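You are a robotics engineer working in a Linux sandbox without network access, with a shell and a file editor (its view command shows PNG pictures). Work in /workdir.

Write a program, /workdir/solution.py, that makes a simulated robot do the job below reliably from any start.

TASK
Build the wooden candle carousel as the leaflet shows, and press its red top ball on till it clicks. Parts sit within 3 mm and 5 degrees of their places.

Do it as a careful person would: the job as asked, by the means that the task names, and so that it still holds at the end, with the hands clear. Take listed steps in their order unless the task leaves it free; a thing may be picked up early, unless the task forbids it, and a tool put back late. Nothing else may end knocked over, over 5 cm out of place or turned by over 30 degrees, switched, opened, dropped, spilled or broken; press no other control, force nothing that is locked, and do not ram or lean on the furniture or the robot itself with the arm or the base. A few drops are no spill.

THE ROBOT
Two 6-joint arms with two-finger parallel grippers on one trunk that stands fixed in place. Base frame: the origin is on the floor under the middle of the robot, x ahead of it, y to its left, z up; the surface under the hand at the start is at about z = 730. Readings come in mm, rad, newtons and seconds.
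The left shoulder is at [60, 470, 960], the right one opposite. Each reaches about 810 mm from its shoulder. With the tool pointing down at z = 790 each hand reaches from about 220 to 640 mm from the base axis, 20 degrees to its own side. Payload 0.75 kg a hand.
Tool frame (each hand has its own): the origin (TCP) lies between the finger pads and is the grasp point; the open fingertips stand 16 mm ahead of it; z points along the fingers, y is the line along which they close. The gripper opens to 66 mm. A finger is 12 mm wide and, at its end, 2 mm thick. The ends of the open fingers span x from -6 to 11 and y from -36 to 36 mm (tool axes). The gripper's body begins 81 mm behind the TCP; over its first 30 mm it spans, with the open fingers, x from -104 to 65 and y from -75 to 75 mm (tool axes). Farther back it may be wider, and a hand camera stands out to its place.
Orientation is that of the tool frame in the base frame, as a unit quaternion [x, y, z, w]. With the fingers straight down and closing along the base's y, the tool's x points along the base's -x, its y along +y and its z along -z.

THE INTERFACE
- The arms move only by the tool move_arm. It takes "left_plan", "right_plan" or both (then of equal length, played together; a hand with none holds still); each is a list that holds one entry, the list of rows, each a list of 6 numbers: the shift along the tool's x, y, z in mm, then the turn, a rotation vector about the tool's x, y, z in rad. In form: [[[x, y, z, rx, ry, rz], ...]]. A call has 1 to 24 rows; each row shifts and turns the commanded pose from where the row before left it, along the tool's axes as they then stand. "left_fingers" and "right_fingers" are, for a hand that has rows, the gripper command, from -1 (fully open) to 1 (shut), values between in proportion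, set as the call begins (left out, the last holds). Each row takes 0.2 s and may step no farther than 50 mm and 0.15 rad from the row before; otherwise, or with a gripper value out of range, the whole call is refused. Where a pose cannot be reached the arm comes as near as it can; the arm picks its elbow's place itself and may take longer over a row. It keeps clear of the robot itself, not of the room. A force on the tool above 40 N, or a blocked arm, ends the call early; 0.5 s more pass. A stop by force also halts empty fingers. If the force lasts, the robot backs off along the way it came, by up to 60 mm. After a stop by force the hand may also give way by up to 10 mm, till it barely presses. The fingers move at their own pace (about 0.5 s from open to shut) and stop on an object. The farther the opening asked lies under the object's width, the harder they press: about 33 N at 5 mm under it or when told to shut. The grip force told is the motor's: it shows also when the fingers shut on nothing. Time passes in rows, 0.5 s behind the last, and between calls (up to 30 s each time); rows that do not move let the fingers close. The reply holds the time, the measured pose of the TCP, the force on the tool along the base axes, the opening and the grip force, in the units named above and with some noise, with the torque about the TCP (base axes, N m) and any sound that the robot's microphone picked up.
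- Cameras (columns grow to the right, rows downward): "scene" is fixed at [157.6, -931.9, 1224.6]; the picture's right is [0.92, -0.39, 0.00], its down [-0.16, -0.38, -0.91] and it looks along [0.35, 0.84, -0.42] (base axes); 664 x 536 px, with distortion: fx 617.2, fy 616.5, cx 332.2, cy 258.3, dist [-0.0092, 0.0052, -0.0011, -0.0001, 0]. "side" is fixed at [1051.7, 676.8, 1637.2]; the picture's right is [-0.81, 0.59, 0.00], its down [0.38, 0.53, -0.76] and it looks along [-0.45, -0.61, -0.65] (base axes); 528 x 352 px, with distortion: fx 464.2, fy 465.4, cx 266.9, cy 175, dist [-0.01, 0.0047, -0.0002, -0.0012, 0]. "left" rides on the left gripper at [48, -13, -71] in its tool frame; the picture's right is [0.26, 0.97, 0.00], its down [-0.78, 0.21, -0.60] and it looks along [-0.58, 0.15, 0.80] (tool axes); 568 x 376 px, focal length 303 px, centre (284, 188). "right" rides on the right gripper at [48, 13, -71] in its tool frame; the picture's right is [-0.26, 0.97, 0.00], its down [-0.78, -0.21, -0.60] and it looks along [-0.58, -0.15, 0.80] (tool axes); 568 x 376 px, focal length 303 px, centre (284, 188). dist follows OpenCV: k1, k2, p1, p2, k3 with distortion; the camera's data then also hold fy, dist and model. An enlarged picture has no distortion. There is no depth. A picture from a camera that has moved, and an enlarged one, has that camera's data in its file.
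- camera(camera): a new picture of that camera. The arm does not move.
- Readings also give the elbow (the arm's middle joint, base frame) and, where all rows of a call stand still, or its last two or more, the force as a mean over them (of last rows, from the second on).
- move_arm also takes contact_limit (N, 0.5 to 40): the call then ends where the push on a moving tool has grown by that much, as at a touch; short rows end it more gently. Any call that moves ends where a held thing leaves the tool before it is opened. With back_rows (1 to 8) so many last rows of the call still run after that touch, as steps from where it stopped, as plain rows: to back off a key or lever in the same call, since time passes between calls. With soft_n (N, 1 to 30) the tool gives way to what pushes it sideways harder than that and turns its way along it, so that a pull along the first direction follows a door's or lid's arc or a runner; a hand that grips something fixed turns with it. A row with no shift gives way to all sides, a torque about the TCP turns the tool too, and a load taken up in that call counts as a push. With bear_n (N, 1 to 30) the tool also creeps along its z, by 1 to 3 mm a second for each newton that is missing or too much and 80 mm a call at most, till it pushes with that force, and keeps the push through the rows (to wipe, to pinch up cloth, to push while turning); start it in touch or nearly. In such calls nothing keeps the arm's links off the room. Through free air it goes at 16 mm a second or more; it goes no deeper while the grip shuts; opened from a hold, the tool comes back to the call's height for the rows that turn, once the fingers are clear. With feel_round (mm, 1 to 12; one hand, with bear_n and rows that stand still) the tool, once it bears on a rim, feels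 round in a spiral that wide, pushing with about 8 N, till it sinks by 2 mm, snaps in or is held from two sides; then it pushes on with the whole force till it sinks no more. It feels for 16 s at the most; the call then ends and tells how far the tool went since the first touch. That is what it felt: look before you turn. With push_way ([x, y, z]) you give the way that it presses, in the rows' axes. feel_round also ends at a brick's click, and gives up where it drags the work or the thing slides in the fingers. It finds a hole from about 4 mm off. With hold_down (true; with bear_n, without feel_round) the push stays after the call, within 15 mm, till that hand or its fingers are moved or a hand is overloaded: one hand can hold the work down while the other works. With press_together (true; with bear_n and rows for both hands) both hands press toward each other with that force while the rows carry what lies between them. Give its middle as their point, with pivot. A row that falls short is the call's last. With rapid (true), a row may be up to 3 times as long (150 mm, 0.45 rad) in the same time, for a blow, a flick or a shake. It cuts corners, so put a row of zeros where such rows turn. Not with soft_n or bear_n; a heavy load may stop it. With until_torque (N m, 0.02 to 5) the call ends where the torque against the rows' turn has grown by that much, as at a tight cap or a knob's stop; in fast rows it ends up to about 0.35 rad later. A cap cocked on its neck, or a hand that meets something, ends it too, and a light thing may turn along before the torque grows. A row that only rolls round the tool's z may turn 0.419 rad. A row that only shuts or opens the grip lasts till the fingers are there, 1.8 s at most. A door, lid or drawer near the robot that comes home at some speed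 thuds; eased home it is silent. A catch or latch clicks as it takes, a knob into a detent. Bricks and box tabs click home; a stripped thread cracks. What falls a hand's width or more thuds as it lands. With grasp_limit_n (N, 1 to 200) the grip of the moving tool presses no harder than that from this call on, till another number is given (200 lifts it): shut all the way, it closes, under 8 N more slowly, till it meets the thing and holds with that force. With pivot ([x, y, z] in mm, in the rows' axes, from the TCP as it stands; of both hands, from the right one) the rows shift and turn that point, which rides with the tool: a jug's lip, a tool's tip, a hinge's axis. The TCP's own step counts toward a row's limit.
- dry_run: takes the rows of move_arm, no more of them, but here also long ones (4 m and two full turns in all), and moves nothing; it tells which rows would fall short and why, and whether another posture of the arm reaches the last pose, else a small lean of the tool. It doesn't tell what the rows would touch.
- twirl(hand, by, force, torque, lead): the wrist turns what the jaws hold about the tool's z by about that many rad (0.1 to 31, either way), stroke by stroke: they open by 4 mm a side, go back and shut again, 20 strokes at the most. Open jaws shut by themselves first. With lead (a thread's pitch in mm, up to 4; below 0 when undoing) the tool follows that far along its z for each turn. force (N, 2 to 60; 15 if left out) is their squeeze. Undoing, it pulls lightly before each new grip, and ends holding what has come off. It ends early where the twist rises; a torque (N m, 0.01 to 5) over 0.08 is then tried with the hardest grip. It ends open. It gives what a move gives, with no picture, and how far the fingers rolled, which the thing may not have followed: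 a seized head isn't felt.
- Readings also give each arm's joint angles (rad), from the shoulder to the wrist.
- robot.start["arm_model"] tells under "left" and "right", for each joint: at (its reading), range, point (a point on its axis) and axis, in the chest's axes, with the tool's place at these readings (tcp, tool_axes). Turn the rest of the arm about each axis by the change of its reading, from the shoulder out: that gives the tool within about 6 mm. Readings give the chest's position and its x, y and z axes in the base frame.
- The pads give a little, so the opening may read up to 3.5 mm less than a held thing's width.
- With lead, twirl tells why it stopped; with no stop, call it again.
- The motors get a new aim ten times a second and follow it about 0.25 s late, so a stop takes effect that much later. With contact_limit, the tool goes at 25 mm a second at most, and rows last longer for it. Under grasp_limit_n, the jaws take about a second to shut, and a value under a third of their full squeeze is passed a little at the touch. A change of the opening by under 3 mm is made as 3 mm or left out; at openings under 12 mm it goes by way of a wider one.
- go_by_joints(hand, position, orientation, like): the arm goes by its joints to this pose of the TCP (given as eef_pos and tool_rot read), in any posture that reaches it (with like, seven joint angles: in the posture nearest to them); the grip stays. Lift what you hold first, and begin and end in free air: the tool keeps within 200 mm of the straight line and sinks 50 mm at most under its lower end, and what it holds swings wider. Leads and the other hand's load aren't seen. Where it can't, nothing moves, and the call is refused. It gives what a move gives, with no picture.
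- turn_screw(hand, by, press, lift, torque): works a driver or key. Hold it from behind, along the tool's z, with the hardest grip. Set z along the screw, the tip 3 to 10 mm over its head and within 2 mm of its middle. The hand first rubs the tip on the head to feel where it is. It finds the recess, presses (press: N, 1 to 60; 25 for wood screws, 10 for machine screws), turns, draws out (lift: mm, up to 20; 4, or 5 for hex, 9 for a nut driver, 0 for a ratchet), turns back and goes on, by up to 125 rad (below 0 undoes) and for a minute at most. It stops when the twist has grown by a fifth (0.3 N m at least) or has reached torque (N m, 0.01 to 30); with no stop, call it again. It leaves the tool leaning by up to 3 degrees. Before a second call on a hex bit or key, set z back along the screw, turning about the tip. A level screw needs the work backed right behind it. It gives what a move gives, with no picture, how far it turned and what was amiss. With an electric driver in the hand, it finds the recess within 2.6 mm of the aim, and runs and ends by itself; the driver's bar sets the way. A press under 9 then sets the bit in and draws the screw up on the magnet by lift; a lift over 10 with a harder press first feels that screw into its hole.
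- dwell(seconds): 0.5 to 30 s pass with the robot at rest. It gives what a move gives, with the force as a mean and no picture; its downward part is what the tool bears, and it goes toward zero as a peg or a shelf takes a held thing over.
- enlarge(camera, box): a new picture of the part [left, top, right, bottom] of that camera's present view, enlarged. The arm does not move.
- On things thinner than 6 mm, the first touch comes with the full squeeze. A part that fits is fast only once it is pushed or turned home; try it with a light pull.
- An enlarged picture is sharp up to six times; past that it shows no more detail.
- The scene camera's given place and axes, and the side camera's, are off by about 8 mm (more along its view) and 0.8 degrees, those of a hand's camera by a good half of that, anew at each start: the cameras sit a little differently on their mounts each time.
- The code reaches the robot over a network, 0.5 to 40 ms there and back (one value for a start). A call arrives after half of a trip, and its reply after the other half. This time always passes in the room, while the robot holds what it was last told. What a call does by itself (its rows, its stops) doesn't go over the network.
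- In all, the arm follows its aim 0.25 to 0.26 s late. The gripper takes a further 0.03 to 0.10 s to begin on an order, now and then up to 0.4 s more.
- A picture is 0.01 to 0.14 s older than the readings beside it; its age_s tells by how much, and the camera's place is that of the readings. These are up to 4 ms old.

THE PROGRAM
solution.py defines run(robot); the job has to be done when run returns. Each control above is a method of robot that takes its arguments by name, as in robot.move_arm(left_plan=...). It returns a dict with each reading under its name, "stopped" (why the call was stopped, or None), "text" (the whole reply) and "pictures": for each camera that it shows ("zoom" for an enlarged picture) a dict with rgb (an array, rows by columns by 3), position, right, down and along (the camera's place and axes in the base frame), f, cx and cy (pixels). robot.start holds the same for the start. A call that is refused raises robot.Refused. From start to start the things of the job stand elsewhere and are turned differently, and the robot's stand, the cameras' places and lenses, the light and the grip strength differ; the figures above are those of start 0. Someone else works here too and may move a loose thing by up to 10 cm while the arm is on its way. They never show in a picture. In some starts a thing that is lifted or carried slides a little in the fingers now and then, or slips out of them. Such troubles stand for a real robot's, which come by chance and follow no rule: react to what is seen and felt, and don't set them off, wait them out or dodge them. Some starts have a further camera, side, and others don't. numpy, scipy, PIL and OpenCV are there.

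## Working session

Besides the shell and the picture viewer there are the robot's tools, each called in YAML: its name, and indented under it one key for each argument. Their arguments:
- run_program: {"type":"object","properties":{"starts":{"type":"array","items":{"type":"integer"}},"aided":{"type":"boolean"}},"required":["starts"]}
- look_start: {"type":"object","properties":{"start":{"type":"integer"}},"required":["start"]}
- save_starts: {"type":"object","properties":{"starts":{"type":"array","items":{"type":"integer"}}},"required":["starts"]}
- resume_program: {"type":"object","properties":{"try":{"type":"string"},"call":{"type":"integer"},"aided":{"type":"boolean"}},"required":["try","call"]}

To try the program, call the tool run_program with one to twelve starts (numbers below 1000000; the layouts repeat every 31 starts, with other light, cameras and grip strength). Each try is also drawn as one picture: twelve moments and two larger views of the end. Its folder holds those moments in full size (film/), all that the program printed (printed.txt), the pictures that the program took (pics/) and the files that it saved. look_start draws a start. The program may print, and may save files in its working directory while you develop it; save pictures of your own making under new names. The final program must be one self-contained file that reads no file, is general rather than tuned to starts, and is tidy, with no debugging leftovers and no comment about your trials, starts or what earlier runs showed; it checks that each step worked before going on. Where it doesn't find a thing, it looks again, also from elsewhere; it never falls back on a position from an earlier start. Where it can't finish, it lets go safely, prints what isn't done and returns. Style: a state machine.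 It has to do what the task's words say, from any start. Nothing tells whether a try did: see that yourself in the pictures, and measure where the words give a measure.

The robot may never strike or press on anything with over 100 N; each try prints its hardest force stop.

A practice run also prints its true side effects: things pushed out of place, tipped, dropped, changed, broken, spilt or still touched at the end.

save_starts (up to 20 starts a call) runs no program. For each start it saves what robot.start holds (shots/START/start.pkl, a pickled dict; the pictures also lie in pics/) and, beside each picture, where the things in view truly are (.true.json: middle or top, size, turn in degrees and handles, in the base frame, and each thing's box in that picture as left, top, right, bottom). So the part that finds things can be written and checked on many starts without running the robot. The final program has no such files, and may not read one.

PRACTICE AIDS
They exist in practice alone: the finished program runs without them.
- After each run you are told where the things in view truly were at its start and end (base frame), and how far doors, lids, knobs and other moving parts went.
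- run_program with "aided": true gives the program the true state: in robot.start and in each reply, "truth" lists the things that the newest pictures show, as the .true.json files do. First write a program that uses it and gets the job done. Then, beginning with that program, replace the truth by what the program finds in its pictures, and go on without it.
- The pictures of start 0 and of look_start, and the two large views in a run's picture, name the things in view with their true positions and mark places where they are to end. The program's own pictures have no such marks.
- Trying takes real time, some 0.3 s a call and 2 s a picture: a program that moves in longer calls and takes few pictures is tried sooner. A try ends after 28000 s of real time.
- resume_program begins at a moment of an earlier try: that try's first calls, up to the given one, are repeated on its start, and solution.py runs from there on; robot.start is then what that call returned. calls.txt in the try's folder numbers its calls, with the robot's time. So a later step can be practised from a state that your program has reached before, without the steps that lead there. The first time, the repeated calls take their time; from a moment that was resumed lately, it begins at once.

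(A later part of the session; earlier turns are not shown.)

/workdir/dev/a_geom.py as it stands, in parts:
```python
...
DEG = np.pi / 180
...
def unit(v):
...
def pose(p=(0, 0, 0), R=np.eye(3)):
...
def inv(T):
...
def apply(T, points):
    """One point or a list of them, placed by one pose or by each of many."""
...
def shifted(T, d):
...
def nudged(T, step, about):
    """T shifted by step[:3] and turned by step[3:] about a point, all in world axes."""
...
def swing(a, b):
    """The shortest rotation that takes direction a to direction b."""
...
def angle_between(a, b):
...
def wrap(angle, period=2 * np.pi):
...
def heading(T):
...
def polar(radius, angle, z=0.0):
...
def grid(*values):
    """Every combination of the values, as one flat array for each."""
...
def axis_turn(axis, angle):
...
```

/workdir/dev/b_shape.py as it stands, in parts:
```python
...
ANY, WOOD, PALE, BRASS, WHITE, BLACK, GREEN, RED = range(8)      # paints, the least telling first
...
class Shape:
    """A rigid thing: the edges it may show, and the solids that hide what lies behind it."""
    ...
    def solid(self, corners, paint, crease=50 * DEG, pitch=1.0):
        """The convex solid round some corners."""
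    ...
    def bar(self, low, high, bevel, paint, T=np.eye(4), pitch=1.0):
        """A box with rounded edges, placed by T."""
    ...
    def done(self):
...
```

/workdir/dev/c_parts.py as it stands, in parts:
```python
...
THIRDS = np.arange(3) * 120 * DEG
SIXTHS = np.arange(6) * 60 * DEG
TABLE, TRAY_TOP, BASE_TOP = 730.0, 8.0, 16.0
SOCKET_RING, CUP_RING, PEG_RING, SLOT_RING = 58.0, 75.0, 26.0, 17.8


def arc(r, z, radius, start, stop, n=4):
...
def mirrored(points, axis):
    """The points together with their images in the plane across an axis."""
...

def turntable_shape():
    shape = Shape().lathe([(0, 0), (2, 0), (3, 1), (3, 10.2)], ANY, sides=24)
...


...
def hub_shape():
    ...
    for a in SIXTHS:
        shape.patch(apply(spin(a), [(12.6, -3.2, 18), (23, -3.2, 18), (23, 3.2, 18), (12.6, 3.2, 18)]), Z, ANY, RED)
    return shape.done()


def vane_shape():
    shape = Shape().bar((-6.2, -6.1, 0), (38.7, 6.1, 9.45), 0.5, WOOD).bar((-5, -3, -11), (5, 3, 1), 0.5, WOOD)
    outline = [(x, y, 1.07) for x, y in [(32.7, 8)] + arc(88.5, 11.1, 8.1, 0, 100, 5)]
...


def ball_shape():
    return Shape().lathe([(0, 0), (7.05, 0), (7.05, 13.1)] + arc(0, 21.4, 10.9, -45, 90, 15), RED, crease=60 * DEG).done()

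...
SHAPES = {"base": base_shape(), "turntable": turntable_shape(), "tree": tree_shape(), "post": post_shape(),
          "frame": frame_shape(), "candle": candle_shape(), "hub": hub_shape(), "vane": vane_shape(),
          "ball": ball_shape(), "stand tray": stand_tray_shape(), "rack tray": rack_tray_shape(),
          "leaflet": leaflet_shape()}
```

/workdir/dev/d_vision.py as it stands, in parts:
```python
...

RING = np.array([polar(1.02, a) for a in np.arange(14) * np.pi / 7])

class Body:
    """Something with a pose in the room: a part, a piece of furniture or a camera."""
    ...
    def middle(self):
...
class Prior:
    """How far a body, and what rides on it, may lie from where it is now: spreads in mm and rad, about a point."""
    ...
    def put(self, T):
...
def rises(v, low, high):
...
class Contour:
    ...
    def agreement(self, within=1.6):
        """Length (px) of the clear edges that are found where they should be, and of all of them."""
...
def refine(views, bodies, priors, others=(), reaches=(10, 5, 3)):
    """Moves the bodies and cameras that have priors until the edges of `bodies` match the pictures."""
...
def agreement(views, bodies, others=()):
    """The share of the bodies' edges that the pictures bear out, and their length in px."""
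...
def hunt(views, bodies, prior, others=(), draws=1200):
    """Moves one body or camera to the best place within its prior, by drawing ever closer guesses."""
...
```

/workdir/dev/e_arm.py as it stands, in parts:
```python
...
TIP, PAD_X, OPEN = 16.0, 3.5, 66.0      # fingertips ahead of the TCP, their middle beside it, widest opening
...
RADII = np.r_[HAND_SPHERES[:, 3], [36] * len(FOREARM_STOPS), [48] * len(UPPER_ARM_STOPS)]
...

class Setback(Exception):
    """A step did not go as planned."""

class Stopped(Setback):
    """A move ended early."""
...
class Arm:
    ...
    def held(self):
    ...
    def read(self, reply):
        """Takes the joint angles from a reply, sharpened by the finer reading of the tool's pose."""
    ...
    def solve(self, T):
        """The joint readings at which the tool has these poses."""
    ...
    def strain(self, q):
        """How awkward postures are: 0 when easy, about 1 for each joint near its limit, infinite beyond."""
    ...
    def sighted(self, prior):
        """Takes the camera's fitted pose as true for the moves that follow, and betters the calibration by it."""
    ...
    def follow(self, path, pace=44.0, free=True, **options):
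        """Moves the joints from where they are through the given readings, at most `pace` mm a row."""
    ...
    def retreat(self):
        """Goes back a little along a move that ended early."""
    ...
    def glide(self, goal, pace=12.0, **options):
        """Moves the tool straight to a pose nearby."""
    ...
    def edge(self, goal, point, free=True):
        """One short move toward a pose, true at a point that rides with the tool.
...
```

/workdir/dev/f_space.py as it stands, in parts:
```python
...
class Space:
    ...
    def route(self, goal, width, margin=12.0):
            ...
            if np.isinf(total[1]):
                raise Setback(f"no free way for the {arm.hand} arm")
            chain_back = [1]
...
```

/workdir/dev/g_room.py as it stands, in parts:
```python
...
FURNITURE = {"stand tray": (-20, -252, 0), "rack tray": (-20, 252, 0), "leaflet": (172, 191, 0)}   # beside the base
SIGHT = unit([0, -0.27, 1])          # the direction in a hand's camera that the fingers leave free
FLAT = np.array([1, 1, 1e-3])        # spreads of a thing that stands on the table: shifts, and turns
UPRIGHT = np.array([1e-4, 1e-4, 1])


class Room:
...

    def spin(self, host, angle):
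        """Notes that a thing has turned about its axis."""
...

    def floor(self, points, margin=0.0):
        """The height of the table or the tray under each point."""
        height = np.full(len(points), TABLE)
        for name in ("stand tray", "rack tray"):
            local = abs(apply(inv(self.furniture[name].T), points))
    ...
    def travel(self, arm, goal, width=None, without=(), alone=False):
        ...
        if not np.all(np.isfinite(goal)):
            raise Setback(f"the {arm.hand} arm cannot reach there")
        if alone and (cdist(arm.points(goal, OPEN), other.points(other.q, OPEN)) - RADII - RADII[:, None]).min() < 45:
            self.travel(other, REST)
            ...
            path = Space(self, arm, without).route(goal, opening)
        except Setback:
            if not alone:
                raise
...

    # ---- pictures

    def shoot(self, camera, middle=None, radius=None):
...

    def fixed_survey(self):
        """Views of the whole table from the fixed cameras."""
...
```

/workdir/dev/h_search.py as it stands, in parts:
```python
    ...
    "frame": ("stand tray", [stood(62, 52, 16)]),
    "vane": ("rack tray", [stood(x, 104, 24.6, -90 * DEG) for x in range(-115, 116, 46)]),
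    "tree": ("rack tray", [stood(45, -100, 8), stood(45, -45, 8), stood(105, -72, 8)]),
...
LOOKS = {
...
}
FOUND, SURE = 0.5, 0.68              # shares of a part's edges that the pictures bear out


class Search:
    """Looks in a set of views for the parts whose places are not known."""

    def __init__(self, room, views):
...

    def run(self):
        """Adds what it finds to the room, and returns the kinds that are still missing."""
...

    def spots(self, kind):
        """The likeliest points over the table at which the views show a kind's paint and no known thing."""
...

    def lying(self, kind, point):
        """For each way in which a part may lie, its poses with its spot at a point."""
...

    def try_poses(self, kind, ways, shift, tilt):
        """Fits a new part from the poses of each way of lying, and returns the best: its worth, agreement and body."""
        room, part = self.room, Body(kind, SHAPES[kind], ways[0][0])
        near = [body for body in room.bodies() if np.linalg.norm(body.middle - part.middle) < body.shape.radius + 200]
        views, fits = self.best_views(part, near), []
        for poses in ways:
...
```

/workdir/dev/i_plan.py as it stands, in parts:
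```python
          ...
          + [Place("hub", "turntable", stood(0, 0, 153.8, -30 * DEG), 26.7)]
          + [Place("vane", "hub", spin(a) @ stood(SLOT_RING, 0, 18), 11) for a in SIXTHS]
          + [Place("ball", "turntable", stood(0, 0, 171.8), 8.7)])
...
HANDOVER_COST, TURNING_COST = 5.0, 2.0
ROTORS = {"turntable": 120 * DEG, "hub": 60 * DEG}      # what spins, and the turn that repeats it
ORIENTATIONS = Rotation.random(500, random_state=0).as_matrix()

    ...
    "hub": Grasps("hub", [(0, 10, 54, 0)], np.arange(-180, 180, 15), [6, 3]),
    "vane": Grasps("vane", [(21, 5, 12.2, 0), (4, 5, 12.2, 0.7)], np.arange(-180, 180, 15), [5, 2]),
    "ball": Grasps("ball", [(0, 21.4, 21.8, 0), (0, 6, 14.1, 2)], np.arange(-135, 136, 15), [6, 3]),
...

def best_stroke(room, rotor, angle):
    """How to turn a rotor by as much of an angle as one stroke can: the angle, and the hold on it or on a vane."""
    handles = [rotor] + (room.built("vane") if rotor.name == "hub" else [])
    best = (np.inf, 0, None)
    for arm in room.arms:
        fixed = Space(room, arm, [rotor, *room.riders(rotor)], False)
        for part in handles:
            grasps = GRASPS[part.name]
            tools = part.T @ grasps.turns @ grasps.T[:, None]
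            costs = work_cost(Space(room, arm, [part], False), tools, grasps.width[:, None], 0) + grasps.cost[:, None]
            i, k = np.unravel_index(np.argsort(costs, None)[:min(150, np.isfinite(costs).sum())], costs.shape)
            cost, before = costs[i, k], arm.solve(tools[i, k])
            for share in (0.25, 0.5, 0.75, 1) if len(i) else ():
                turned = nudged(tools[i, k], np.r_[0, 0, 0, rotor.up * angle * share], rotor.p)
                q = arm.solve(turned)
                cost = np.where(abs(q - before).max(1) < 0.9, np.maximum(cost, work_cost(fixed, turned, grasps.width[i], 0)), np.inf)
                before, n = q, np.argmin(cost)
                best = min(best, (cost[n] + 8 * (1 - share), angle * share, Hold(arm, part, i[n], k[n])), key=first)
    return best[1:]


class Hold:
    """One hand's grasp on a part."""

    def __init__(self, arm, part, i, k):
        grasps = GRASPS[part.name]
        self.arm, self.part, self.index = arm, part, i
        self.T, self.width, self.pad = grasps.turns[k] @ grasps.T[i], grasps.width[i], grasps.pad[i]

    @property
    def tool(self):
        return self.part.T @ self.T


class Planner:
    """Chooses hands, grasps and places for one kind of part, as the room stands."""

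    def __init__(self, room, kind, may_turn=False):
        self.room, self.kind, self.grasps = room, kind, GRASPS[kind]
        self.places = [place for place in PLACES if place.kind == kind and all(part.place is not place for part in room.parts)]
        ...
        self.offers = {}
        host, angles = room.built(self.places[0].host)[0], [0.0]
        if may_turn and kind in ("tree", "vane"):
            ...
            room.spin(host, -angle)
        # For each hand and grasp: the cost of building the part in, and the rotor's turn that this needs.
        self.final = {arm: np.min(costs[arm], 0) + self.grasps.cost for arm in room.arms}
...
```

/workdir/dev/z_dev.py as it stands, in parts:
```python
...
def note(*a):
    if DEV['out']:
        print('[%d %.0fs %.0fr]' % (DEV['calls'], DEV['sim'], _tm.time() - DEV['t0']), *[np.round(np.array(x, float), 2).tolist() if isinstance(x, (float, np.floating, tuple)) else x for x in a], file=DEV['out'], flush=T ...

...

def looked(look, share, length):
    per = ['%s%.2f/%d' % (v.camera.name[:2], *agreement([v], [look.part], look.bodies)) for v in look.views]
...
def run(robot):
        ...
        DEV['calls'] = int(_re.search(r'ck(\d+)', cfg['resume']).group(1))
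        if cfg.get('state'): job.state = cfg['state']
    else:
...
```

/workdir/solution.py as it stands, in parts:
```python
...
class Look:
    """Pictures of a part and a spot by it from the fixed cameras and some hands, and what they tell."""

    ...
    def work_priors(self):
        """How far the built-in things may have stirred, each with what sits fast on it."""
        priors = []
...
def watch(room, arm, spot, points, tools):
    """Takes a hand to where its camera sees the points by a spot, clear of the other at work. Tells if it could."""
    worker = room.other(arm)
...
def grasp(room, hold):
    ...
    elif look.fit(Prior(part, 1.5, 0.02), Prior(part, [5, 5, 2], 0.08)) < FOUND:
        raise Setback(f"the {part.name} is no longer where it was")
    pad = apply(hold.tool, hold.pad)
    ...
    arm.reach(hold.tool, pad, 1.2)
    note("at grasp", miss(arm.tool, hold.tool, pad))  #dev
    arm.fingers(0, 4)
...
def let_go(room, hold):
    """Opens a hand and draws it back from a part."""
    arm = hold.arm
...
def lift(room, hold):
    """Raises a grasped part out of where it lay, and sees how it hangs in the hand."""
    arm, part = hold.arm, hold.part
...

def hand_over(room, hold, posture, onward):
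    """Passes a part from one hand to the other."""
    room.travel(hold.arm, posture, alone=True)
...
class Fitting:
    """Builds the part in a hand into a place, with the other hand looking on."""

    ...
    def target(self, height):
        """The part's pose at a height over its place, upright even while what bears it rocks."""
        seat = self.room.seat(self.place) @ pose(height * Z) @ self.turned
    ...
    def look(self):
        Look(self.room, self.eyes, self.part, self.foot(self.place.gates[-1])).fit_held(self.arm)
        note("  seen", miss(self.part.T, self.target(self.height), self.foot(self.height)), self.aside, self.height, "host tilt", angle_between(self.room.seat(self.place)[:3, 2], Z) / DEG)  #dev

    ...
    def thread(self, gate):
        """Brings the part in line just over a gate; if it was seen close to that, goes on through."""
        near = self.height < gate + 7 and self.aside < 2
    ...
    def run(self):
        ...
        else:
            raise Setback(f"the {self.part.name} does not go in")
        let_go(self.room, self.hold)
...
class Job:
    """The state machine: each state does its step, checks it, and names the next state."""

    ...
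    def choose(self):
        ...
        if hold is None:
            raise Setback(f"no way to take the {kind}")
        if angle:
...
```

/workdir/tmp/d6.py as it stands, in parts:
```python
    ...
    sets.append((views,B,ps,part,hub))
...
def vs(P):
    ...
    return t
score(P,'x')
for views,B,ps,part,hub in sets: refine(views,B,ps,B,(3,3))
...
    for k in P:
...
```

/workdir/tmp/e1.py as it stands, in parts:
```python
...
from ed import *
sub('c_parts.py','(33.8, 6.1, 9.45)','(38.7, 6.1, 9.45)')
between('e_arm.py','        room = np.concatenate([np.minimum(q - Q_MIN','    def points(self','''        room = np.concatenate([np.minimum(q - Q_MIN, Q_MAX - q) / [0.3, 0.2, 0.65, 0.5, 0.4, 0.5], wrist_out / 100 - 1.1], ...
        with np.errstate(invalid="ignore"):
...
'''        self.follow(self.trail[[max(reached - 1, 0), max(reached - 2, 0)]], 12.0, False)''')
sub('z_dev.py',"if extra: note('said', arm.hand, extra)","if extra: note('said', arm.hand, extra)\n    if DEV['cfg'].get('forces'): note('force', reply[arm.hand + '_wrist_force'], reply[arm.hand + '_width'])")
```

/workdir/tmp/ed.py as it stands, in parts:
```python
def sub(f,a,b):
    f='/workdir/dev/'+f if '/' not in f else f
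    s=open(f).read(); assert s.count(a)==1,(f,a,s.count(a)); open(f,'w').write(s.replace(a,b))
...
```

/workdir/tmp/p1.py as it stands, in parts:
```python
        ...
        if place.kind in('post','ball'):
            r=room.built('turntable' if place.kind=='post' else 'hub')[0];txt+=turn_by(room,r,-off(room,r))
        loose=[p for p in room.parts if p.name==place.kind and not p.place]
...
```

```bash
cd /workdir; grep -h -o '"name": "wooden vane"[^}]*' shots/3/pics/*scene*.true.json 2>/dev/null | head -2 | cut -c1-300; ./py - <<'E'
import json,glob
for f in glob.glob('/workdir/shots/3/**/*scene*.true.json',recursive=True):
    d=json.load(open(f)); d=d if isinstance(d,list) else d.get('things',d)
    for t in d:
        if 'vane' in str(t): print(str(t)[:260])
E
./py - <<'E'
s=open('/workdir/tmp/d6.py').read()
i=s.index("P=dict(");j=s.index("\n",i)
s=s[:i]+"P=dict(x0=-4.8,x1=40.1,w=6.1,h=9.4,p0=-4.8,p1=4.8,pw=3,pd=11.4,bx=34.7,by=7.95,tx=90.4,ty=11.23,tr=8.12,th=1.12,bz=4.8,pitch=26.9,s0=12.65,s1=23.05,sw=3.2)\nfor views,B,ps,part,hub in sets: ps[-2].T=ps[-2].T@pose(-1.05*X);part.T=part.T@pose(-1.05*X)"+s[j:]
s=s.replace("for it in range(3):","score(P,'x')\nfor views,B,ps,part,hub in sets: refine(views,B,ps,B,(3,3))\nfor it in range(1,3):")
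s=s.replace("    print(a,agreement(views,[part],B));","    ")
open('/workdir/tmp/d6.py','w').write(s)
E
timeout 570 ./py tmp/d6.py | sed 's/np.float64//g'
```

```text
"name": "wooden vane", "centre": [350.0, 310.0, 756.0], "size": [103.0, 35.0, 26.0], "yaw": -90.0, "tilt": 2, "foot_top_z": [742.0, 770.0], "box": [242, 246, 262, 270]
"name": "wooden vane", "centre": [396.0, 310.0, 756.0], "size": [103.0, 35.0, 26.0], "yaw": -90.0, "tilt": 2, "foot_top_z": [742.0, 770.0], "box": [266, 244, 287, 268]
{'name': 'vane hub', 'centre': [370.0, 180.0, 747.0], 'size': [54.0, 54.0, 18.0], 'yaw': -90.0, 'tilt': 0, 'foot_top_z': [738.0, 756.0], 'box': [257, 275, 288, 296]}
{'name': 'wooden vane', 'centre': [350.0, 310.0, 756.0], 'size': [103.0, 35.0, 26.0], 'yaw': -90.0, 'tilt': 2, 'foot_top_z': [742.0, 770.0], 'box': [242, 246, 262, 270]}
{'name': 'wooden vane', 'centre': [396.0, 310.0, 756.0], 'size': [103.0, 35.0, 26.0], 'yaw': -90.0, 'tilt': 2, 'foot_top_z': [742.0, 770.0], 'box': [266, 244, 287, 268]}
{'name': 'wooden vane', 'centre': [442.0, 310.0, 756.0], 'size': [103.0, 35.0, 26.0], 'yaw': -90.0, 'tilt': 2, 'foot_top_z': [742.0, 770.0], 'box': [288, 242, 310, 266]}
{'x0': -4.79, 'x1': 40.51, 'w': 6.12, 'h': 9.37, 'p0': -4.81, 'p1': 5.3, 'pw': 3.01, 'pd': 11.35, 'bx': 34.78, 'by': 7.94, 'tx': 90.56, 'ty': 11.23, 'tr': 8.12, 'th': 1.11, 'bz': 4.83, 'pitch': 26.96, 's0': 12.67, 's1': 23.04, 'sw': 3.18}
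[(0.85), (0.86), (0.82), (0.82), (0.85), (0.85), (0.83), (0.81), (0.9), (0.88)]
{'x0': -4.75, 'x1': 40.58, 'w': 6.1, 'h': 9.38, 'p0': -4.81, 'p1': 5.29, 'pw': 3.02, 'pd': 11.37, 'bx': 34.84, 'by': 7.93, 'tx': 90.75, 'ty': 11.23, 'tr': 8.11, 'th': 1.12, 'bz': 4.85, 'pitch': 27.09, 's0': 12.67, 's1': 23.05, 'sw': 3.19}
[(0.84), (0.86), (0.81), (0.84), (0.84), (0.84), (0.8), (0.82), (0.91), (0.87)]
```

```bash
cd /workdir; cat > tmp/e2.py <<'E'
import sys; sys.path.insert(0,'/workdir/tmp')
from ed import *
between('c_parts.py','    shape = Shape().bar((-6.2, -6.1, 0)','def ball_shape','''    shape = Shape().bar((-5, -6.1, 0), (40.3, 6.1, 9.4), 0.5, WOOD).bar((-5, -3, -11.35), (5, 3, 1), 0.5, WOOD)
    outline = [(x, y, 1.1) for x, y in [(34.6, 7.95)] + arc(90.4, 11.2, 8.1, 0, 100, 5)]
    return shape.solid(apply(pose(4.8 * Z, turn(27 * DEG * X)), mirrored(mirrored(outline, Y), Z)), WOOD).done()


''')
sub('c_parts.py','26.0, 17.8\n','26.0, 17.85\n')
sub('c_parts.py','[(12.6, -3.2, 18), (23, -3.2, 18), (23, 3.2, 18), (12.6, 3.2, 18)]','[(12.65, -3.2, 18), (23.05, -3.2, 18), (23.05, 3.2, 18), (12.65, 3.2, 18)]')
sub('h_search.py','stood(x, 104, 24.6, -90 * DEG)','stood(x, 105, 24.6, -90 * DEG)')
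sub('i_plan.py','stood(SLOT_RING, 0, 18), 11)','stood(SLOT_RING, 0, 18), 11.4)')
sub('i_plan.py','[(21, 5, 12.2, 0), (4, 5, 12.2, 0.7)]','[(23, 5, 12.2, 0), (33, 5, 12.2, 0.3), (5, 5, 12.2, 0.7)]')

# ---- room
sub('g_room.py','''UPRIGHT = np.array([1e-4, 1e-4, 1])
''','''UPRIGHT = np.array([1e-4, 1e-4, 1])
ROTORS = {"turntable": 120 * DEG, "hub": 60 * DEG}      # what spins, and the turn that repeats it
''')
sub('i_plan.py','''ROTORS = {"turntable": 120 * DEG, "hub": 60 * DEG}      # what spins, and the turn that repeats it
''','')
between('g_room.py','    def spin(self, host','    def floor(self','''    def fast_on(self, host):
        """The built-in parts that cannot turn apart from a thing."""
        return [part for part in self.parts if part.place and part.place.host == host.name and part.name not in ROTORS]

    def spin(self, rotor, angle):
        """Notes that a rotor has turned."""
        Prior(rotor, 0, 0, riders=self.riders(rotor)).put(nudged(rotor.T, np.r_[0, 0, 0, angle * Z], rotor.p))

    def askew(self, rotor):
        """How far a rotor is turned from how the leaflet shows it."""
        return wrap(heading(inv(self.base.T) @ rotor.T) - ROTORS[rotor.name] / 2, ROTORS[rotor.name])

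    def seat(self, place):
        """The pose of a part in this place."""
        return self.built(place.host)[0].T @ place.T

    def sits(self, part, place):
        """Whether a part sits in a place. A vane droops in its slot, and the hub rocks under the vanes."""
        local = inv(self.seat(place)) @ part.T
        lean = {"vane": 7.5, "hub": 5.5}.get(part.name, 4.0) * DEG
        return np.linalg.norm(local[:3, 3]) < 2.6 and angle_between(local[:3, 2], Z) < lean

''')

# ---- search
between('h_search.py','    def run(self):','    def spots(self','''    def review(self):
        """Follows the known parts that have stirred, and forgets those that are gone from where they were."""
        room = self.room
        for rotor in room.built("turntable") + room.built("hub"):
            prior = Prior(rotor, 1, [0.03, 0.03, 0.4], rotor.p, riders=room.fast_on(rotor))
            views = self.best_views(rotor, room.bodies())
            if agreement(views, prior.group, room.bodies())[0] < SURE:
                hunt(views, prior.group, prior, room.bodies())
        room.adjust(self.views)
        for part in list(room.parts):
            near = self.near(part)
            views = self.best_views(part, near)
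            share, length = agreement(views, [part], near)
            note("   review", part.name, share, length)  #dev
            if length > 150 and share < SURE and self.settle(part, views, near, 3, 0.1)[0] < FOUND:
                room.parts.remove(part)

    def run(self):
        """Adds what it finds to the room, and returns the kinds that are still missing."""
        self.check_holders()
        for kind in self.missing():
            found = []
            for spot in self.spots(kind):
                worth, fit, part = self.try_poses(kind, lying(self.room, kind, spot), [6, 6, 4], 0.14)
                found += [(worth, part)] * int(fit > FOUND)
                if fit > SURE:
                    break
            if found:
                self.room.parts.append(max(found, key=first)[1])
        return self.missing()

    def near(self, part):
        return [body for body in self.room.bodies() if np.linalg.norm(body.middle - part.middle) < body.shape.radius + 200]

''')
between('h_search.py','    def lying(self','    def try_poses','')
sub('h_search.py','''

class Search:''','''

def lying(room, kind, point):
    """For each way in which a part may lie, its poses with its spot at a point, or as near over it as can be."""
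    _, spot, repeats, downs = LOOKS[kind]
    poses = []
    for down in downs:
        level = repeats != 1 and down[0] == 0
        headings = np.arange(0, 360 / (repeats or 360) if level else 360, 20) * DEG
        lowest = room.floor(point[None])[0] + ((SHAPES[kind].skin - spot) @ unit(down)).max()
        at = np.r_[point[:2], max(lowest, point[2] - 5)]
        poses.append(pose(at, axis_turn(2, headings) @ swing(unit(down), -Z)) @ pose(-np.array(spot)))
    return poses


class Search:''')
sub('h_search.py','''        near = [body for body in room.bodies() if np.linalg.norm(body.middle - part.middle) < body.shape.radius + 200]
        views, fits''','''        near = self.near(part)
        views, fits''')
sub('g_room.py','''    def fixed_survey(self):''','''    def follow_base(self):
        """Finds the base again, with all that is built on it, if it has been moved."""
        views, bodies = [self.shoot(camera, self.base.middle, 260) for camera in self.fixed], self.bodies()
        work = [self.base, *self.riders(self.base)]
        before, best = self.base.T, (agreement(views, work, bodies)[0], self.base.T)
        for angle in np.array([0, -25, 25, -50, 50]) * DEG:
            if best[0] < SURE:
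                Prior(self.base, 0, 0, riders=work[1:]).put(before @ spin(angle))
                for shift, tilt in ((55, 0.12), (6, 0.05)):
                    prior = Prior(self.base, shift * FLAT, tilt * UPRIGHT, riders=work[1:])
                    hunt(views, work, prior, bodies, 4000)
                refine(views, work, [prior], bodies)
                best = max(best, (agreement(views, work, bodies)[0], self.base.T), key=first)
        Prior(self.base, 0, 0, riders=work[1:]).put(best[1])

    def fixed_survey(self):''')
sub('h_search.py','''FOUND, SURE = 0.5, 0.68              # shares of a part's edges that the pictures bear out
''','')
sub('d_vision.py','''RING = np.array(''','''GONE, FOUND, SURE = 0.35, 0.5, 0.68      # shares of a thing's edges that the pictures bear out
RING = np.array(''')

# ---- plan
between('i_plan.py','''        host, angles = room.built''','''        # For each hand and grasp''','''        host, angles = room.built(self.places[0].host)[0], np.zeros(1)
        if may_turn and kind in ("tree", "vane"):
            angles = np.arange(-180, 180, ROTORS[host.name] / DEG / 2).round() * DEG
        costs = {arm: [] for arm in room.arms}
        for angle in angles:
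            room.spin(host, angle)
            extra = angle and TURNING_COST * (0.7 + abs(angle) / 3 + abs(wrap(angle / ROTORS[host.name], 1)))
            for arm in room.arms:
                costs[arm].append(self.seat_costs(arm, self.grasps.T, self.grasps.width).min((1, 2)) + extra)
            room.spin(host, -angle)
''')
between('i_plan.py','def best_stroke(','class Hold:','''def best_stroke(room, rotor, angle):
    """How to turn a rotor by as much of an angle as one stroke can: the angle, and the hold on it or on what it bears."""
    handles = room.built("vane") or [rotor] if rotor.name == "hub" else [rotor] + room.built("ball")
    shares = np.linspace(0, 1, int(abs(angle) / (22 * DEG)) + 2)[1:]
    best = (np.inf, 0, None)
    for arm in room.arms:
        fixed = Space(room, arm, [rotor, *room.riders(rotor)], False)
        for part in handles:
            grasps = GRASPS[part.name]
            tools = part.T @ grasps.turns @ grasps.T[:, None]
            costs = work_cost(Space(room, arm, [part], False), tools, grasps.width[:, None], 0) + grasps.cost[:, None]
            i, k = np.unravel_index(np.argsort(costs, None)[:min(150, np.isfinite(costs).sum())], costs.shape)
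            cost, before = costs[i, k], arm.solve(tools[i, k])
            for share in shares if len(i) else ():
                turned = nudged(tools[i, k], np.r_[0, 0, 0, angle * share * Z], rotor.p)
                q = arm.solve(turned)
                cost = np.where(abs(q - before).max(1) < 0.9, np.maximum(cost, work_cost(fixed, turned, grasps.width[i], 0)), np.inf)
                before, n = q, np.argmin(cost)
                best = min(best, (cost[n] + 8 * (1 - share), angle * share, Hold(arm, part, i[n], k[n])), key=first)
    return best[1:]


def best_lay(room, hold):
    """The pose of the tool at which a held part lies best on a free spot of a tray."""
    part, space = hold.part, Space(room, hold.arm, mind_other_arm=False)
    spots = np.vstack([apply(room.furniture[tray].T, np.column_stack(grid(np.arange(-100, 81, 30), np.arange(-90, 61, 30), [0])))
                       for tray in TRAYS])
    poses = np.vstack([np.vstack(lying(room, part.name, spot)) for spot in spots])
    poses = poses[space.cloud.query(apply(poses, part.shape.skin[::12]), distance_upper_bound=10)[0].min(1) > 8]
    poses = (poses[:, None] @ GRASPS[part.name].turns).reshape(-1, 4, 4)
    tools, lean = shifted(poses, 1.5 * Z) @ hold.T, 1 - poses[:, 2, 2]
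    some = np.argsort(hold.arm.strain(hold.arm.solve(tools)) + lean)[:3000]
    cost = work_cost(space, tools[some], hold.width, LIFT) + lean[some]
    if not np.isfinite(cost).any():
        raise Setback(f"no room to lay the {part.name} down")
    return tools[some[np.argmin(cost)]]


''')
sub('g_room.py','''SIGHT = unit(''','''TRAYS = ("stand tray", "rack tray")
SIGHT = unit(''')
sub('g_room.py','for name in ("stand tray", "rack tray"):','for name in TRAYS:')
E
./py tmp/e2.py
cat > dev/j_skill.py <<'E'


# ---------------------------------------------------------------- looking closely

class Look:
    """Pictures of a part and a spot by it from the fixed cameras and some hands, and what they tell."""

    def __init__(self, room, arms, part, spot):
        self.room, self.part, self.bodies = room, part, room.bodies()
        self.others = [body for body in self.bodies if body is not part and all(body is not arm.held for arm in room.arms)]
        radius = part.shape.radius + np.linalg.norm(part.middle - spot) / 3 + 25
        self.views, self.cameras = room.fixed_views((2 * part.middle + spot) / 3, radius, apply(part.T, part.shape.skin[::5]), [part])
        self.wide, self.hands = list(self.views), {arm: arm.camera() for arm in arms}
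        for arm, prior in self.hands.items():
            wide = room.shoot(prior.body)
            hunt([wide], self.others, prior, self.bodies, 800)
            refine([wide], self.others, [prior], self.bodies, (8, 4))
            if arm.held is part:
                part.T = prior.body.T @ inv(arm.mount) @ arm.grip
            self.views += [wide] + [room.shoot(prior.body, spot, 45)] * bool(room.framed(prior.body, spot))
            self.wide.append(wide)
            self.cameras.append(prior)

    def work_priors(self):
        """How far the built-in things may have stirred, each with what sits fast on it."""
        room = self.room
        hosts = [host for host in room.built("turntable") + room.built("hub") if host is not self.part]
        riders = {host: [part for part in room.fast_on(host) if part is not self.part] for host in [room.base] + hosts}
        return ([Prior(room.base, FLAT, 0.015 * UPRIGHT, riders=riders[room.base])]
                + [Prior(host, [1, 1, 0.5], [0.01, 0.01, 0.06], host.p, riders=riders[host]) for host in hosts])

    def fit(self, *priors):
        """Fits the part within the first of its priors that serves, and all else with it; tells whether it is there."""
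        part, best, work = self.part, (-1, None, None), self.work_priors()
        for prior in work[1:]:
            if agreement(self.views, prior.group, self.bodies)[0] < 0.8:
                rocked = Prior(prior.body, 1, [0.06, 0.06, 0.15], prior.about, riders=prior.group[1:])
                hunt(self.wide, prior.group, rocked, self.bodies, 1600)
                refine(self.views, prior.group, [rocked], self.bodies, (10, 5))
        for prior in priors:
            hunt(self.wide, prior.group, prior, self.bodies, 1600)
            refine(self.views, prior.group, [prior], self.bodies, (10, 5))
            best = max(best, (agreement(self.views, prior.group, self.bodies)[0], part.T, prior), key=first)
            if best[0] > SURE:
                break
        prior = best[2]
        prior.put(best[1])
        refine(self.views, self.others + [part], self.cameras + self.work_priors() + [prior], self.bodies, (8, 4, 3))
        looked(self)  #dev
        if agreement(self.views, [part], self.bodies)[0] < FOUND:
            return False
        if self.belied([self.room.base]):
            raise Moved("the base is no longer where it was")
        for arm, camera in self.hands.items():
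            arm.sighted(camera)
            if arm.held is part:
                arm.hold.T = inv(part.T) @ arm.tool
        return True

    def fit_held(self, arm):
        """Finds the part where it now lies between the fingers, also if it has slid or swung there."""
        part, before = self.part, self.part.T
        tool = before @ arm.hold.T
        pad, axes = apply(tool, arm.hold.pad), tool[:3, :3]
        priors = [Prior(part, [2, 1.5, 2], [0.025, 0.06, 0.025], pad, axes)]
        for swung in (0, -0.4, 0.4, -0.9, 0.9, -1.5, 1.5):
            part.T = nudged(before, np.r_[0, 0, 0, swung * axes[:, 1]], pad)
            priors.append(Prior(part, [7, 2, 7], [0.06, 0.2, 0.06], pad, axes))
        part.T = before
        if not self.fit(*priors):
            raise Setback(f"the {part.name} is not in the {arm.hand} hand as it should be")

    def belied(self, bodies):
        """Those of the bodies that the pictures should show well, and do not."""
        found = [(body, *agreement(self.wide, [body], self.bodies)) for body in bodies]
        return [body for body, share, length in found if share < GONE and length > body.shape.radius * 2 + 100]


class Moved(Setback):
    """Something is not where it was."""


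def watch(room, arm, spot, points, tools):
    """Takes a hand to where its camera sees the points by a spot, clear of the other at work. Tells if it could."""
    worker = room.other(arm)
    busy = np.vstack([np.c_[worker.points(q, OPEN / 2), RADII] for q in worker.solve(np.array(tools))])
    q, eyes, cost = room.viewpoints(arm, spot + 8 * Z, [150, 200, 270], [10, 25, 40, 55])
    camera = Body(arm.hand, None, arm.tool @ arm.mount)
    if angle_between(spot - camera.p, camera.T[:3, :3] @ SIGHT) < 0.2:
        q, eyes, cost = np.vstack([q, arm.q]), np.vstack([eyes, camera.p]), np.r_[cost, -0.5]
    across = unit((eyes - spot)[:, :2]) @ unit(((tools[0] @ worker.mount)[:3, 3] - spot)[:2])
    cost += np.linalg.norm(eyes - spot, axis=1) / 200 + 0.6 * across ** 2 + 0.15 * abs(q - arm.q).max(1)
    order = np.argsort(cost)[:400]
    space = Space(room, arm)
    space.spheres = busy[np.isfinite(busy).all(1)]
    order = order[space.clearance(q[order], arm.width) > 18]
    bodies = [body for body in room.bodies() if body is not worker.held]
    seen = {}
    for k in order:
        eye = tuple(eyes[k].round())
        if eye not in seen:
            seen[eye] = room.in_sight(eyes[k], points, busy[:len(RADII)], bodies)
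        cost[k] += 4 * (1 - seen[eye])
    for k in order[np.argsort(cost[order])][:5]:
        try:
            if np.any(q[k] != arm.q):
                room.travel(arm, q[k])
            return True
        except Blocked:
            continue
    return False


# ---------------------------------------------------------------- handling

def opened(hold):
    return min(hold.width + PLAY, OPEN)


def approach(room, hold):
    """Brings the open fingers round a part that lies, sits or is held out, steering by the cameras."""
    arm, part, other = hold.arm, hold.part, room.other(hold.arm)
    passed = other.held is part
    room.bodies()
    room.travel(arm, arm.solve(hold.tool @ pose(-STAND_OFF * Z)), opened(hold), alone=not passed)
    look = Look(room, [arm, other] if passed else [arm], part, apply(hold.tool, hold.pad))
    if passed:
        look.fit_held(other)
    elif not look.fit(Prior(part, 1.5, 0.02), Prior(part, [5, 5, 2], 0.08)):
        raise Moved(f"the {part.name} is no longer where it was")
    pad = apply(hold.tool, hold.pad)
    arm.reach(hold.tool @ pose(-18 * Z), pad - 18 * hold.tool[:3, 2], 2.5)
    arm.reach(hold.tool, pad, 1.2)
    note("at grasp", miss(arm.tool, hold.tool, pad))  #dev


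def grasp(room, hold):
    approach(room, hold)
    hold.arm.fingers(0, 4)
    note("width", hold.arm.width, "of", hold.width)  #dev
    if not hold.width - 5 < hold.arm.width < hold.width + 2.5:
        let_go(room, hold)
        raise Moved(f"the {hold.arm.hand} hand missed the {hold.part.name}")


def let_go(room, hold):
    """Opens a hand and draws it back from a part."""
    arm = hold.arm
    room.bodies()
    arm.hold = None
    arm.fingers(opened(hold), 3)
    arm.glide(arm.tool @ pose(-STAND_OFF * Z), 8.0)


def lift(room, hold):
    """Raises a grasped part out of where it lay, and sees how it hangs in the hand."""
    arm, part = hold.arm, hold.part
    arm.hold, part.place = hold, None
    arm.glide(shifted(arm.tool, 14 * Z), 4.0)
    arm.glide(shifted(arm.tool, (LIFT - 14) * Z), 10.0)
    room.bodies()
    Look(room, [arm], part, part.middle).fit_held(arm)


def hand_over(room, hold, posture, onward):
    """Passes a part from one hand to the other."""
    room.travel(hold.arm, posture, alone=True)
    grasp(room, onward)
    onward.arm.hold = onward
    let_go(room, hold)
    Look(room, room.arms, hold.part, hold.part.middle).fit_held(onward.arm)


def lay_down(room, hold):
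    """Lays a held part on a tray."""
    arm, part, tool = hold.arm, hold.part, best_lay(room, hold)
    room.travel(arm, arm.solve(shifted(tool, LIFT * Z)), alone=True)
    room.bodies()
    Look(room, [arm], part, part.middle).fit(Prior(part, 2, 0.05))
    tool = shifted(arm.tool, (room.floor(part.middle[None])[0] + 1.5 - apply(part.T, part.shape.skin)[:, 2].min()) * Z)
    arm.glide(tool, 4.0, free=False)
    let_go(room, hold)


def turn_rotor(room, rotor, angle, hold):
    """Turns the turntable or the hub. A vane is only cradled, so that the hand cannot lift it from its slot."""
    arm, sweep = hold.arm, angle
    if hold.part.name == "vane":
        approach(room, hold)
        arm.fingers(hold.width + 2.5, 3)
        sweep += np.sign(angle) * 1.25 / np.linalg.norm((apply(arm.tool, hold.pad) - rotor.p)[:2])
    else:
        grasp(room, hold)
    steps = np.outer(np.linspace(0, sweep, 25)[1:], np.r_[0, 0, 0, Z])
    arm.follow(arm.solve(nudged(arm.tool, steps, rotor.p)), 6.0)
    room.spin(rotor, angle)
    let_go(room, hold)
    riders = room.fast_on(rotor)
    if not Look(room, [arm], rotor, rotor.middle).fit(*(Prior(rotor, 1.5, [0.03, 0.03, spread], rotor.p, riders=riders) for spread in (0.1, 0.35))):
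        raise Moved(f"the {rotor.name} is not turned as it should be")
    note("EV turned", angle / DEG, [room.askew(r) / DEG for r in room.built("turntable") + room.built("hub")])  #dev


FEET = {"frame": polar(SOCKET_RING, THIRDS), "vane": np.array([[-5.0, 0, -11], [5, 0, -11]])}     # what has to find a hole
PUSHES = {"tree": [], "vane": [2, 4], "ball": [4, 9, 15, 21, 26, 30, 33]}                       # what it is given where it sticks (N)


class Fitting:
    """Builds the part in a hand into a place, with the other hand looking on."""

    def __init__(self, room, arm, place, turned):
        self.room, self.arm, self.place, self.turned = room, arm, place, turned
        self.hold, self.part, self.eyes = arm.hold, arm.held, [arm]
        self.feet = FEET.get(place.kind, np.zeros((1, 3)))
        self.pushes = list(PUSHES.get(place.kind, [3, 6, 12, 22]))
        self.enough = 2.5 if place.kind == "tree" else 1.0         # from this height it drops home

    def target(self, height):
        """The part's pose at a height over its place, upright even while what bears it rocks."""
        seat = self.room.seat(self.place) @ pose(height * Z) @ self.turned
        return pose(seat[:3, 3], swing(seat[:3, 2], Z) @ seat[:3, :3])

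    def tool(self, height):
        return self.target(height) @ self.hold.T

    def foot(self, height):
        return apply(self.target(height), self.feet.mean(0))

    def misses(self):
        self.room.bodies()
        return apply(inv(self.room.seat(self.place) @ self.turned) @ self.part.T, self.feet) - self.feet

    @property
    def aside(self):
        return np.linalg.norm(self.misses()[:, :2], axis=1).max()

    @property
    def height(self):
        return self.misses()[:, 2].mean()

    @property
    def home(self):
        if self.part.name == "ball":
            return self.arm.clicked and self.height < 2.5
        return self.height < self.enough and self.aside < 2

    def look(self):
        Look(self.room, self.eyes, self.part, self.foot(self.place.gates[-1])).fit_held(self.arm)
        note("  seen", miss(self.part.T, self.target(self.height), self.foot(self.height)), self.aside, self.height, "host tilt", angle_between(self.room.seat(self.place)[:3, 2], Z) / DEG)  #dev

    def step(self, height, free):
        self.arm.edge(self.tool(height), self.foot(height), free)
        note("  step", height, self.aside, self.height)  #dev

    def arrive(self):
        room, arm, top = self.room, self.arm, self.place.depth + HOVER
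        room.travel(arm, arm.solve(self.tool(top)), alone=True)
        mouth = self.foot(self.place.gates[-1])
        points = mouth + np.vstack([polar(7, SIXTHS, z) for z in (2, 10, 20)])
        tools = [self.tool(self.place.depth), self.tool(top), self.tool(0), self.tool(0) @ pose(-STAND_OFF * Z)]
        if watch(room, room.other(arm), mouth, points, tools):
            self.eyes = room.arms
        arm.clicked = False

    def thread(self, gate):
        """Brings the part in line just over a gate; if it was seen close to that, goes on through."""
        near = self.height < gate + 7 and self.aside < 2
        for _ in range(6):
            if self.height > gate + 5.5:
                self.step(max(self.height - 8, gate + 3), True)
        for _ in range(4):
            if self.aside > 0.7:
                self.step(np.clip(self.height, gate + 2, gate + 4), self.height > gate + 1)
        for _ in range(3):
            if near and self.aside < 1.3 and self.height > gate - 3:
                self.step(min(self.height - 2.5, gate - 3.5), False)

    def sink(self):
        """Lowers the threaded part, and pushes it where it sticks."""
        stalls = 0
        while stalls < 2 and self.height > self.enough and self.aside < 2.5:
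            before = self.height
            self.step(max(before - 4, self.enough - 2), False)
            stalls += self.height > before - 0.7
        if self.pushes and not self.home and (stalls == 2 or self.height <= self.enough):
            note("push", self.pushes[0])  #dev
            self.arm.push(-self.pushes.pop(0) * Z, self.foot(self.height))

    def run(self):
        self.arrive()
        for _ in range(16):
            self.look()
            gates = [gate for gate in self.place.gates if gate < self.height + 2.5]
            if self.home:
                return
            if gates or self.aside > 2.5:
                self.thread(max(gates, default=self.place.gates[-1]))
            else:
                self.sink()
        raise Setback(f"the {self.part.name} does not go in")

    def leave(self):
        """Lets go, and checks that the part sits and that the rest has stayed."""
        room, part = self.room, self.part
        let_go(room, self.hold)
        part.place = self.place
        look = Look(room, self.eyes, part, part.p)
        there = look.fit(Prior(part, 1.5, 0.04), Prior(part, 4, 0.15))
        note("built", miss(inv(room.seat(self.place) @ self.turned) @ part.T, np.eye(4), np.zeros(3)), there)  #dev
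        if not there or not room.sits(part, self.place):
            raise Moved(f"the {part.name} does not sit in its place")
        for other in look.belied(room.parts):
            raise Moved(f"a {other.name} is no longer where it was")
E
cat > dev/k_job.py <<'E'


# ---------------------------------------------------------------- the job

# Rounds of places to look at, beside the base and for the left hand; the right hand takes their mirror images.
OUTLOOKS = [[(-20, 180, 0), (90, 300, 0), (-110, 300, 0), (60, 60, 0)],
            [(-170, 120, 0), (-60, 430, 0), (150, 150, 0), (-40, 30, 0)],
            [(-170, 380, 0), (120, 430, 0), (200, 20, 0), (0, 250, 0)]]
PATIENCE = 7                  # setbacks in a row, and turns of a rotor, before it stops trying


class Job:
    """The state machine: each state does its step, checks it, and names the next state."""

    def __init__(self, robot):
        self.room, self.state = Room(robot), "survey"
        self.plan = None                               # what the next state is to carry out
        self.setback = None                            # the latest thing that went wrong
        self.setbacks = self.turns = self.best = 0     # counted since the work last got further than ever
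        self.spurned = []                              # poses of the tool from which a grasp has failed
        self.inspected = False

    def run(self):
        while self.state:
            checkpoint(self)  #dev
            try:
                self.state = getattr(self, self.state)()
            except (Setback, self.room.robot.Refused) as setback:
                note("SETBACK", setback)  #dev
                self.setback, self.setbacks = setback, self.setbacks + 1
                self.state = "recover" if self.setbacks <= PATIENCE and self.room.furniture else "give_up"

    def open_places(self):
        return [place for place in PLACES if all(part.place is not place for part in self.room.parts)]

    def take_stock(self):
        """Tells anew, from their poses, which parts sit in their places."""
        room = self.room
        for part in room.parts:
            part.place = None
        for place in PLACES:
            for part in room.parts:
                if part.name == place.kind and room.built(place.host) and room.sits(part, place):
                    part.place = place
                    break

    def look_from_above(self, outlooks):
        room, views = self.room, []
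        for arm, side in zip(room.arms, (1, -1)):
            for x, y, z in outlooks:
                views += room.overlook(arm, apply(room.base.T, [x, side * y, z]))
            room.travel(arm, REST, OPEN)
        return views

    # ---- states

    def survey(self):
        """Finds where the cameras, the base and the trays are."""
        room = self.room
        for arm in room.arms:
            room.find_mount(arm)
            arm.follow(np.linspace(arm.q, REST, 10))
        room.find_base(room.fixed[0])
        for camera in room.fixed[1:]:
            room.place_camera(camera)
        room.place_furniture(room.fixed_survey())
        return "search"

    def search(self):
        """Looks the table over, and from further places as long as a part is missing."""
        room, latest = self.room, []
        for arm in room.arms:
            room.travel(arm, REST, OPEN)
        room.follow_base()
        fixed = room.fixed_survey()
        Search(room, fixed).check_holders()
        for outlooks in OUTLOOKS:
            earlier, latest = latest, self.look_from_above(outlooks)
            search = Search(room, fixed + earlier + latest)
            search.review()
            missing = search.run()
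            note("missing", missing)  #dev
            if not missing:
                break
        self.take_stock()
        return "choose"

    def choose(self):
        """Picks the next step of the leaflet, and the way to do it."""
        room, places = self.room, self.open_places()
        kind = places[0].kind if places else None
        if len(PLACES) - len(places) > self.best:
            self.best, self.setbacks, self.turns, self.spurned = len(PLACES) - len(places), 0, 0, []
        for rotor in room.built("turntable") + room.built("hub"):
            if kind in ("post", "ball", None) and abs(room.askew(rotor)) > 2.2 * DEG and self.plan_turn(rotor, -room.askew(rotor)):
                return "turn"
        if kind is None:
            return "finish" if self.inspected else "inspect"
        self.inspected = False
        loose = [part for part in room.parts if part.name == kind and not part.place]
        if not loose:
            raise Moved(f"a {kind} is not to be found")
        cost, self.plan, angle = Planner(room, kind, self.turns < PATIENCE).best_pick(loose, self.spurned)
        note("plan", kind, cost, self.plan and self.plan.arm.hand, self.plan and tilt_of(self.plan), angle / DEG)  #dev
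        if self.plan is None:
            raise Moved(f"no way to take the {kind}")
        return "turn" if angle and self.plan_turn(room.built(places[0].host)[0], angle) else "fetch"

    def plan_turn(self, rotor, angle):
        angle, hold = best_stroke(self.room, rotor, angle) if self.turns < PATIENCE else (0, None)
        if hold is not None:
            self.plan, self.turns = (rotor, angle, hold), self.turns + 1
        return hold is not None

    def turn(self):
        turn_rotor(self.room, *self.plan)
        self.inspected = False
        return "choose"

    def fetch(self):
        self.spurned.append(self.plan.tool)
        grasp(self.room, self.plan)
        lift(self.room, self.plan)
        return "carry"

    def carry(self):
        """Decides where the held part goes next, now that it is seen how it lies in the hand."""
        room = self.room
        arm = next(arm for arm in room.arms if arm.held)
        planner = Planner(room, arm.held.name)
        cost, place, turned = planner.best_seat(arm)
        _, hold, posture, onward = planner.best_handover([(0, arm.hold)], cost)
        note("carry", cost, _, hold and tilt_of(onward))  #dev
        if hold is not None:
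            self.plan = hold, posture, onward
            return "hand_over"
        if np.isinf(cost):
            return "put_aside"
        self.plan = Fitting(room, arm, place, turned)
        return "fit"

    def hand_over(self):
        hand_over(self.room, *self.plan)
        return "carry"

    def fit(self):
        self.plan.run()
        self.plan.leave()
        return "choose"

    def put_aside(self):
        """Lays down what is held, to take it anew."""
        for arm in self.room.arms:
            if arm.hold:
                lay_down(self.room, arm.hold)
        self.setbacks += 1
        return "search"

    def recover(self):
        """Gets the hands free after a setback, and finds out what they still hold."""
        room = self.room
        reply = room.robot.dwell(seconds=0.5)
        for arm in room.arms:
            arm.read(reply)
            if arm.hold and arm.width < arm.hold.width - 6:
                room.parts.remove(arm.held)
                arm.hold = None
        if isinstance(self.setback, Stopped):
            self.setback.arm.retreat()
        for arm in sorted(room.arms, key=lambda arm: arm.hold is not None):
            room.come_clear(arm)
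        for arm in room.arms:
            if arm.hold:
                room.follow_base()
                Look(room, [arm], arm.held, arm.held.middle).fit_held(arm) if self.setbacks % 3 else None
                return "carry" if self.setbacks % 3 else "put_aside"
        return "search"

    def inspect(self):
        """Looks the finished carousel over."""
        room = self.room
        views = self.look_from_above([(0, 30, 150), (0, 30, 60)])
        Search(room, views + [room.shoot(camera, apply(room.base.T, 100 * Z), 130) for camera in room.fixed]).review()
        self.take_stock()
        self.inspected = True
        if self.open_places():
            raise Moved(f"a {self.open_places()[0].kind} does not sit in its place")
        return "choose"

    def finish(self):
        for arm in self.room.arms:
            self.room.travel(arm, REST, OPEN)
        print("The carousel is built, and its top ball has clicked on.")

    def give_up(self):
        """Lets go of what is held, clears the hands and tells what is left to do."""
        room = self.room
        for arm in room.arms:
            for step in (lambda: arm.hold and lay_down(room, arm.hold), lambda: room.come_clear(arm), lambda: room.travel(arm, REST)):
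                try:
                    room.furniture and step()
                except (Setback, room.robot.Refused) as setback:
                    print("Could not clear the", arm.hand, "hand:", setback)
        print(f"Stopped, as {self.setback}. Not built in:", ", ".join(place.kind for place in self.open_places()))


def run(robot):
    Job(robot).run()
E
cat > tmp/e3.py <<'E'
import sys; sys.path.insert(0,'/workdir/tmp')
from ed import *
sub('j_skill.py','''class Moved(Setback):
    """Something is not where it was."""


''','')
import re
for f in ('j_skill.py','k_job.py'):
    s=open('/workdir/dev/'+f).read();open('/workdir/dev/'+f,'w').write(s.replace('Moved(','Setback('))
sub('e_arm.py','''class Stopped(Setback):''','''class Blocked(Setback):
    """There is no way to a posture."""


class Stopped(Setback):''')
sub('f_space.py','raise Setback(f"no free way','raise Blocked(f"no free way')
sub('g_room.py','''            raise Setback(f"the {arm.hand} arm cannot reach there")
        if alone''','''            raise Blocked(f"the {arm.hand} arm cannot reach there")
        if alone''')
sub('g_room.py','        except Setback:\n            if not alone:','        except Blocked:\n            if not alone:')
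sub('g_room.py','''    # ---- pictures
''','''    def come_clear(self, arm):
        """Frees a hand that has stopped close to something: an empty one opens and backs off, a full one rises."""
        if arm.hold is None and Space(self, arm).clearance(arm.q, arm.width) < 4:
            arm.fingers(min(arm.width + 12, OPEN), 3)
            arm.glide(arm.tool @ pose(-30 * Z), 8.0)
        for _ in range(3):
            if arm.hold and Space(self, arm).clearance(arm.q, arm.width, apply(arm.grip, arm.held.shape.skin)) < 3:
                arm.glide(shifted(arm.tool, 20 * Z), 5.0)

    # ---- pictures
''')
sub('k_job.py','''                room.follow_base()
                Look(room, [arm], arm.held, arm.held.middle).fit_held(arm) if self.setbacks % 3 else None
                return "carry" if self.setbacks % 3 else "put_aside"
''','''                if self.setbacks % 3 == 0:
                    return "put_aside"
                room.follow_base()
                Look(room, [arm], arm.held, arm.held.middle).fit_held(arm)
                return "carry"
''')
between('z_dev.py','def looked(','    if DEV[\'out\']:\n        cv2.imwrite','''def looked(look):
    per = ['%s%.2f/%d' % (v.camera.name[:2], *agreement([v], [look.part], look.bodies)) for v in look.views]
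    low = sorted((s, int(n), b.name) for b in look.others for s, n in [agreement(look.wide, [b], look.bodies)] if n > 2 * b.shape.radius + 100)[:1]
    note('look', look.part.name, '%.2f' % agreement(look.views, [look.part], look.bodies)[0], ' '.join(per), 'low', *['%.2f/%d %s' % l for l in low], 'sd', np.sqrt(np.diag(look.part.spread))[:3].round(2).tolist())
''')
sub('z_dev.py',"        if cfg.get('state'):","""        for a in job.room.arms: a.__dict__.setdefault('trail', np.array([a.q])); a.__dict__.setdefault('clicked', False)
        for k, v in dict(setback=None, setbacks=0, turns=0, best=0, spurned=[], inspected=False).items(): job.__dict__.setdefault(k, v)
        if cfg.get('state'):""")
E
./py tmp/e3.py; sed -i "s/txt+=turn_by(room,r,-off(room,r))/txt+=turn_by(room,r,-room.askew(r))/" tmp/p1.py; ./py tmp/p1.py 0,17 & ./py tmp/p1.py 19,3; wait
```

```text
19 [558. -94.] 161s | tu R-15(0) | tr L-60(3) R45(4) @R60L-45(2) | po @R-60R-15(0) R30(0) R45(1) | fr R-30(2) | ca R30(1) R30(1) R30>-60(12) | hu R-30(2) | va L15>-60(11) L15>-60(12) L-60>-45(14) L-180>-30(14) @R60L15>-60(12) @R-120L30>-45(15) | ba R-45(3)
0 [ 535. -139.] 175s | tu R-15(0) | tr R45(2) R-45(4) @R120L30>-75(12) | po R-15(0) R30(0) R45(1) | fr R-30(2) | ca R30(1) R30(1) R-75>-60(19) | hu R-15(2) | va L15>-60(11) L15>-60(12) L-60>-45(14) @R60L15>-60(12) @R60L15>-60(12) FAIL | ba R-45(2)
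17 [529.  -2.] 125s | tu R-30(0) | tr L45(1) L-45(2) @R-60@R-60L30(1) | po R-30(0) R45(1) R45(1) | fr R-30(2) | ca R30(1) R45(1) R30>-60(11) | hu L-45(1) | va L-30(1) L-45(1) L-45(2) @L-60L-30(1) @L-60L-30(1) FAIL | ba L-45(2)
3 [495.  -0.] 148s | tu R-30(0) | tr L30(1) L45(1) L90>-45(10) | po R-15(0) R45(1) R45(1) | fr R-30(2) | ca R30(1) R30(1) L-45(1) | hu L-30(2) | va L-15(1) L-30(1) L-45(2) L-45(3) @L-60L-15(1) L-45(2) | ba L-30(2)
```

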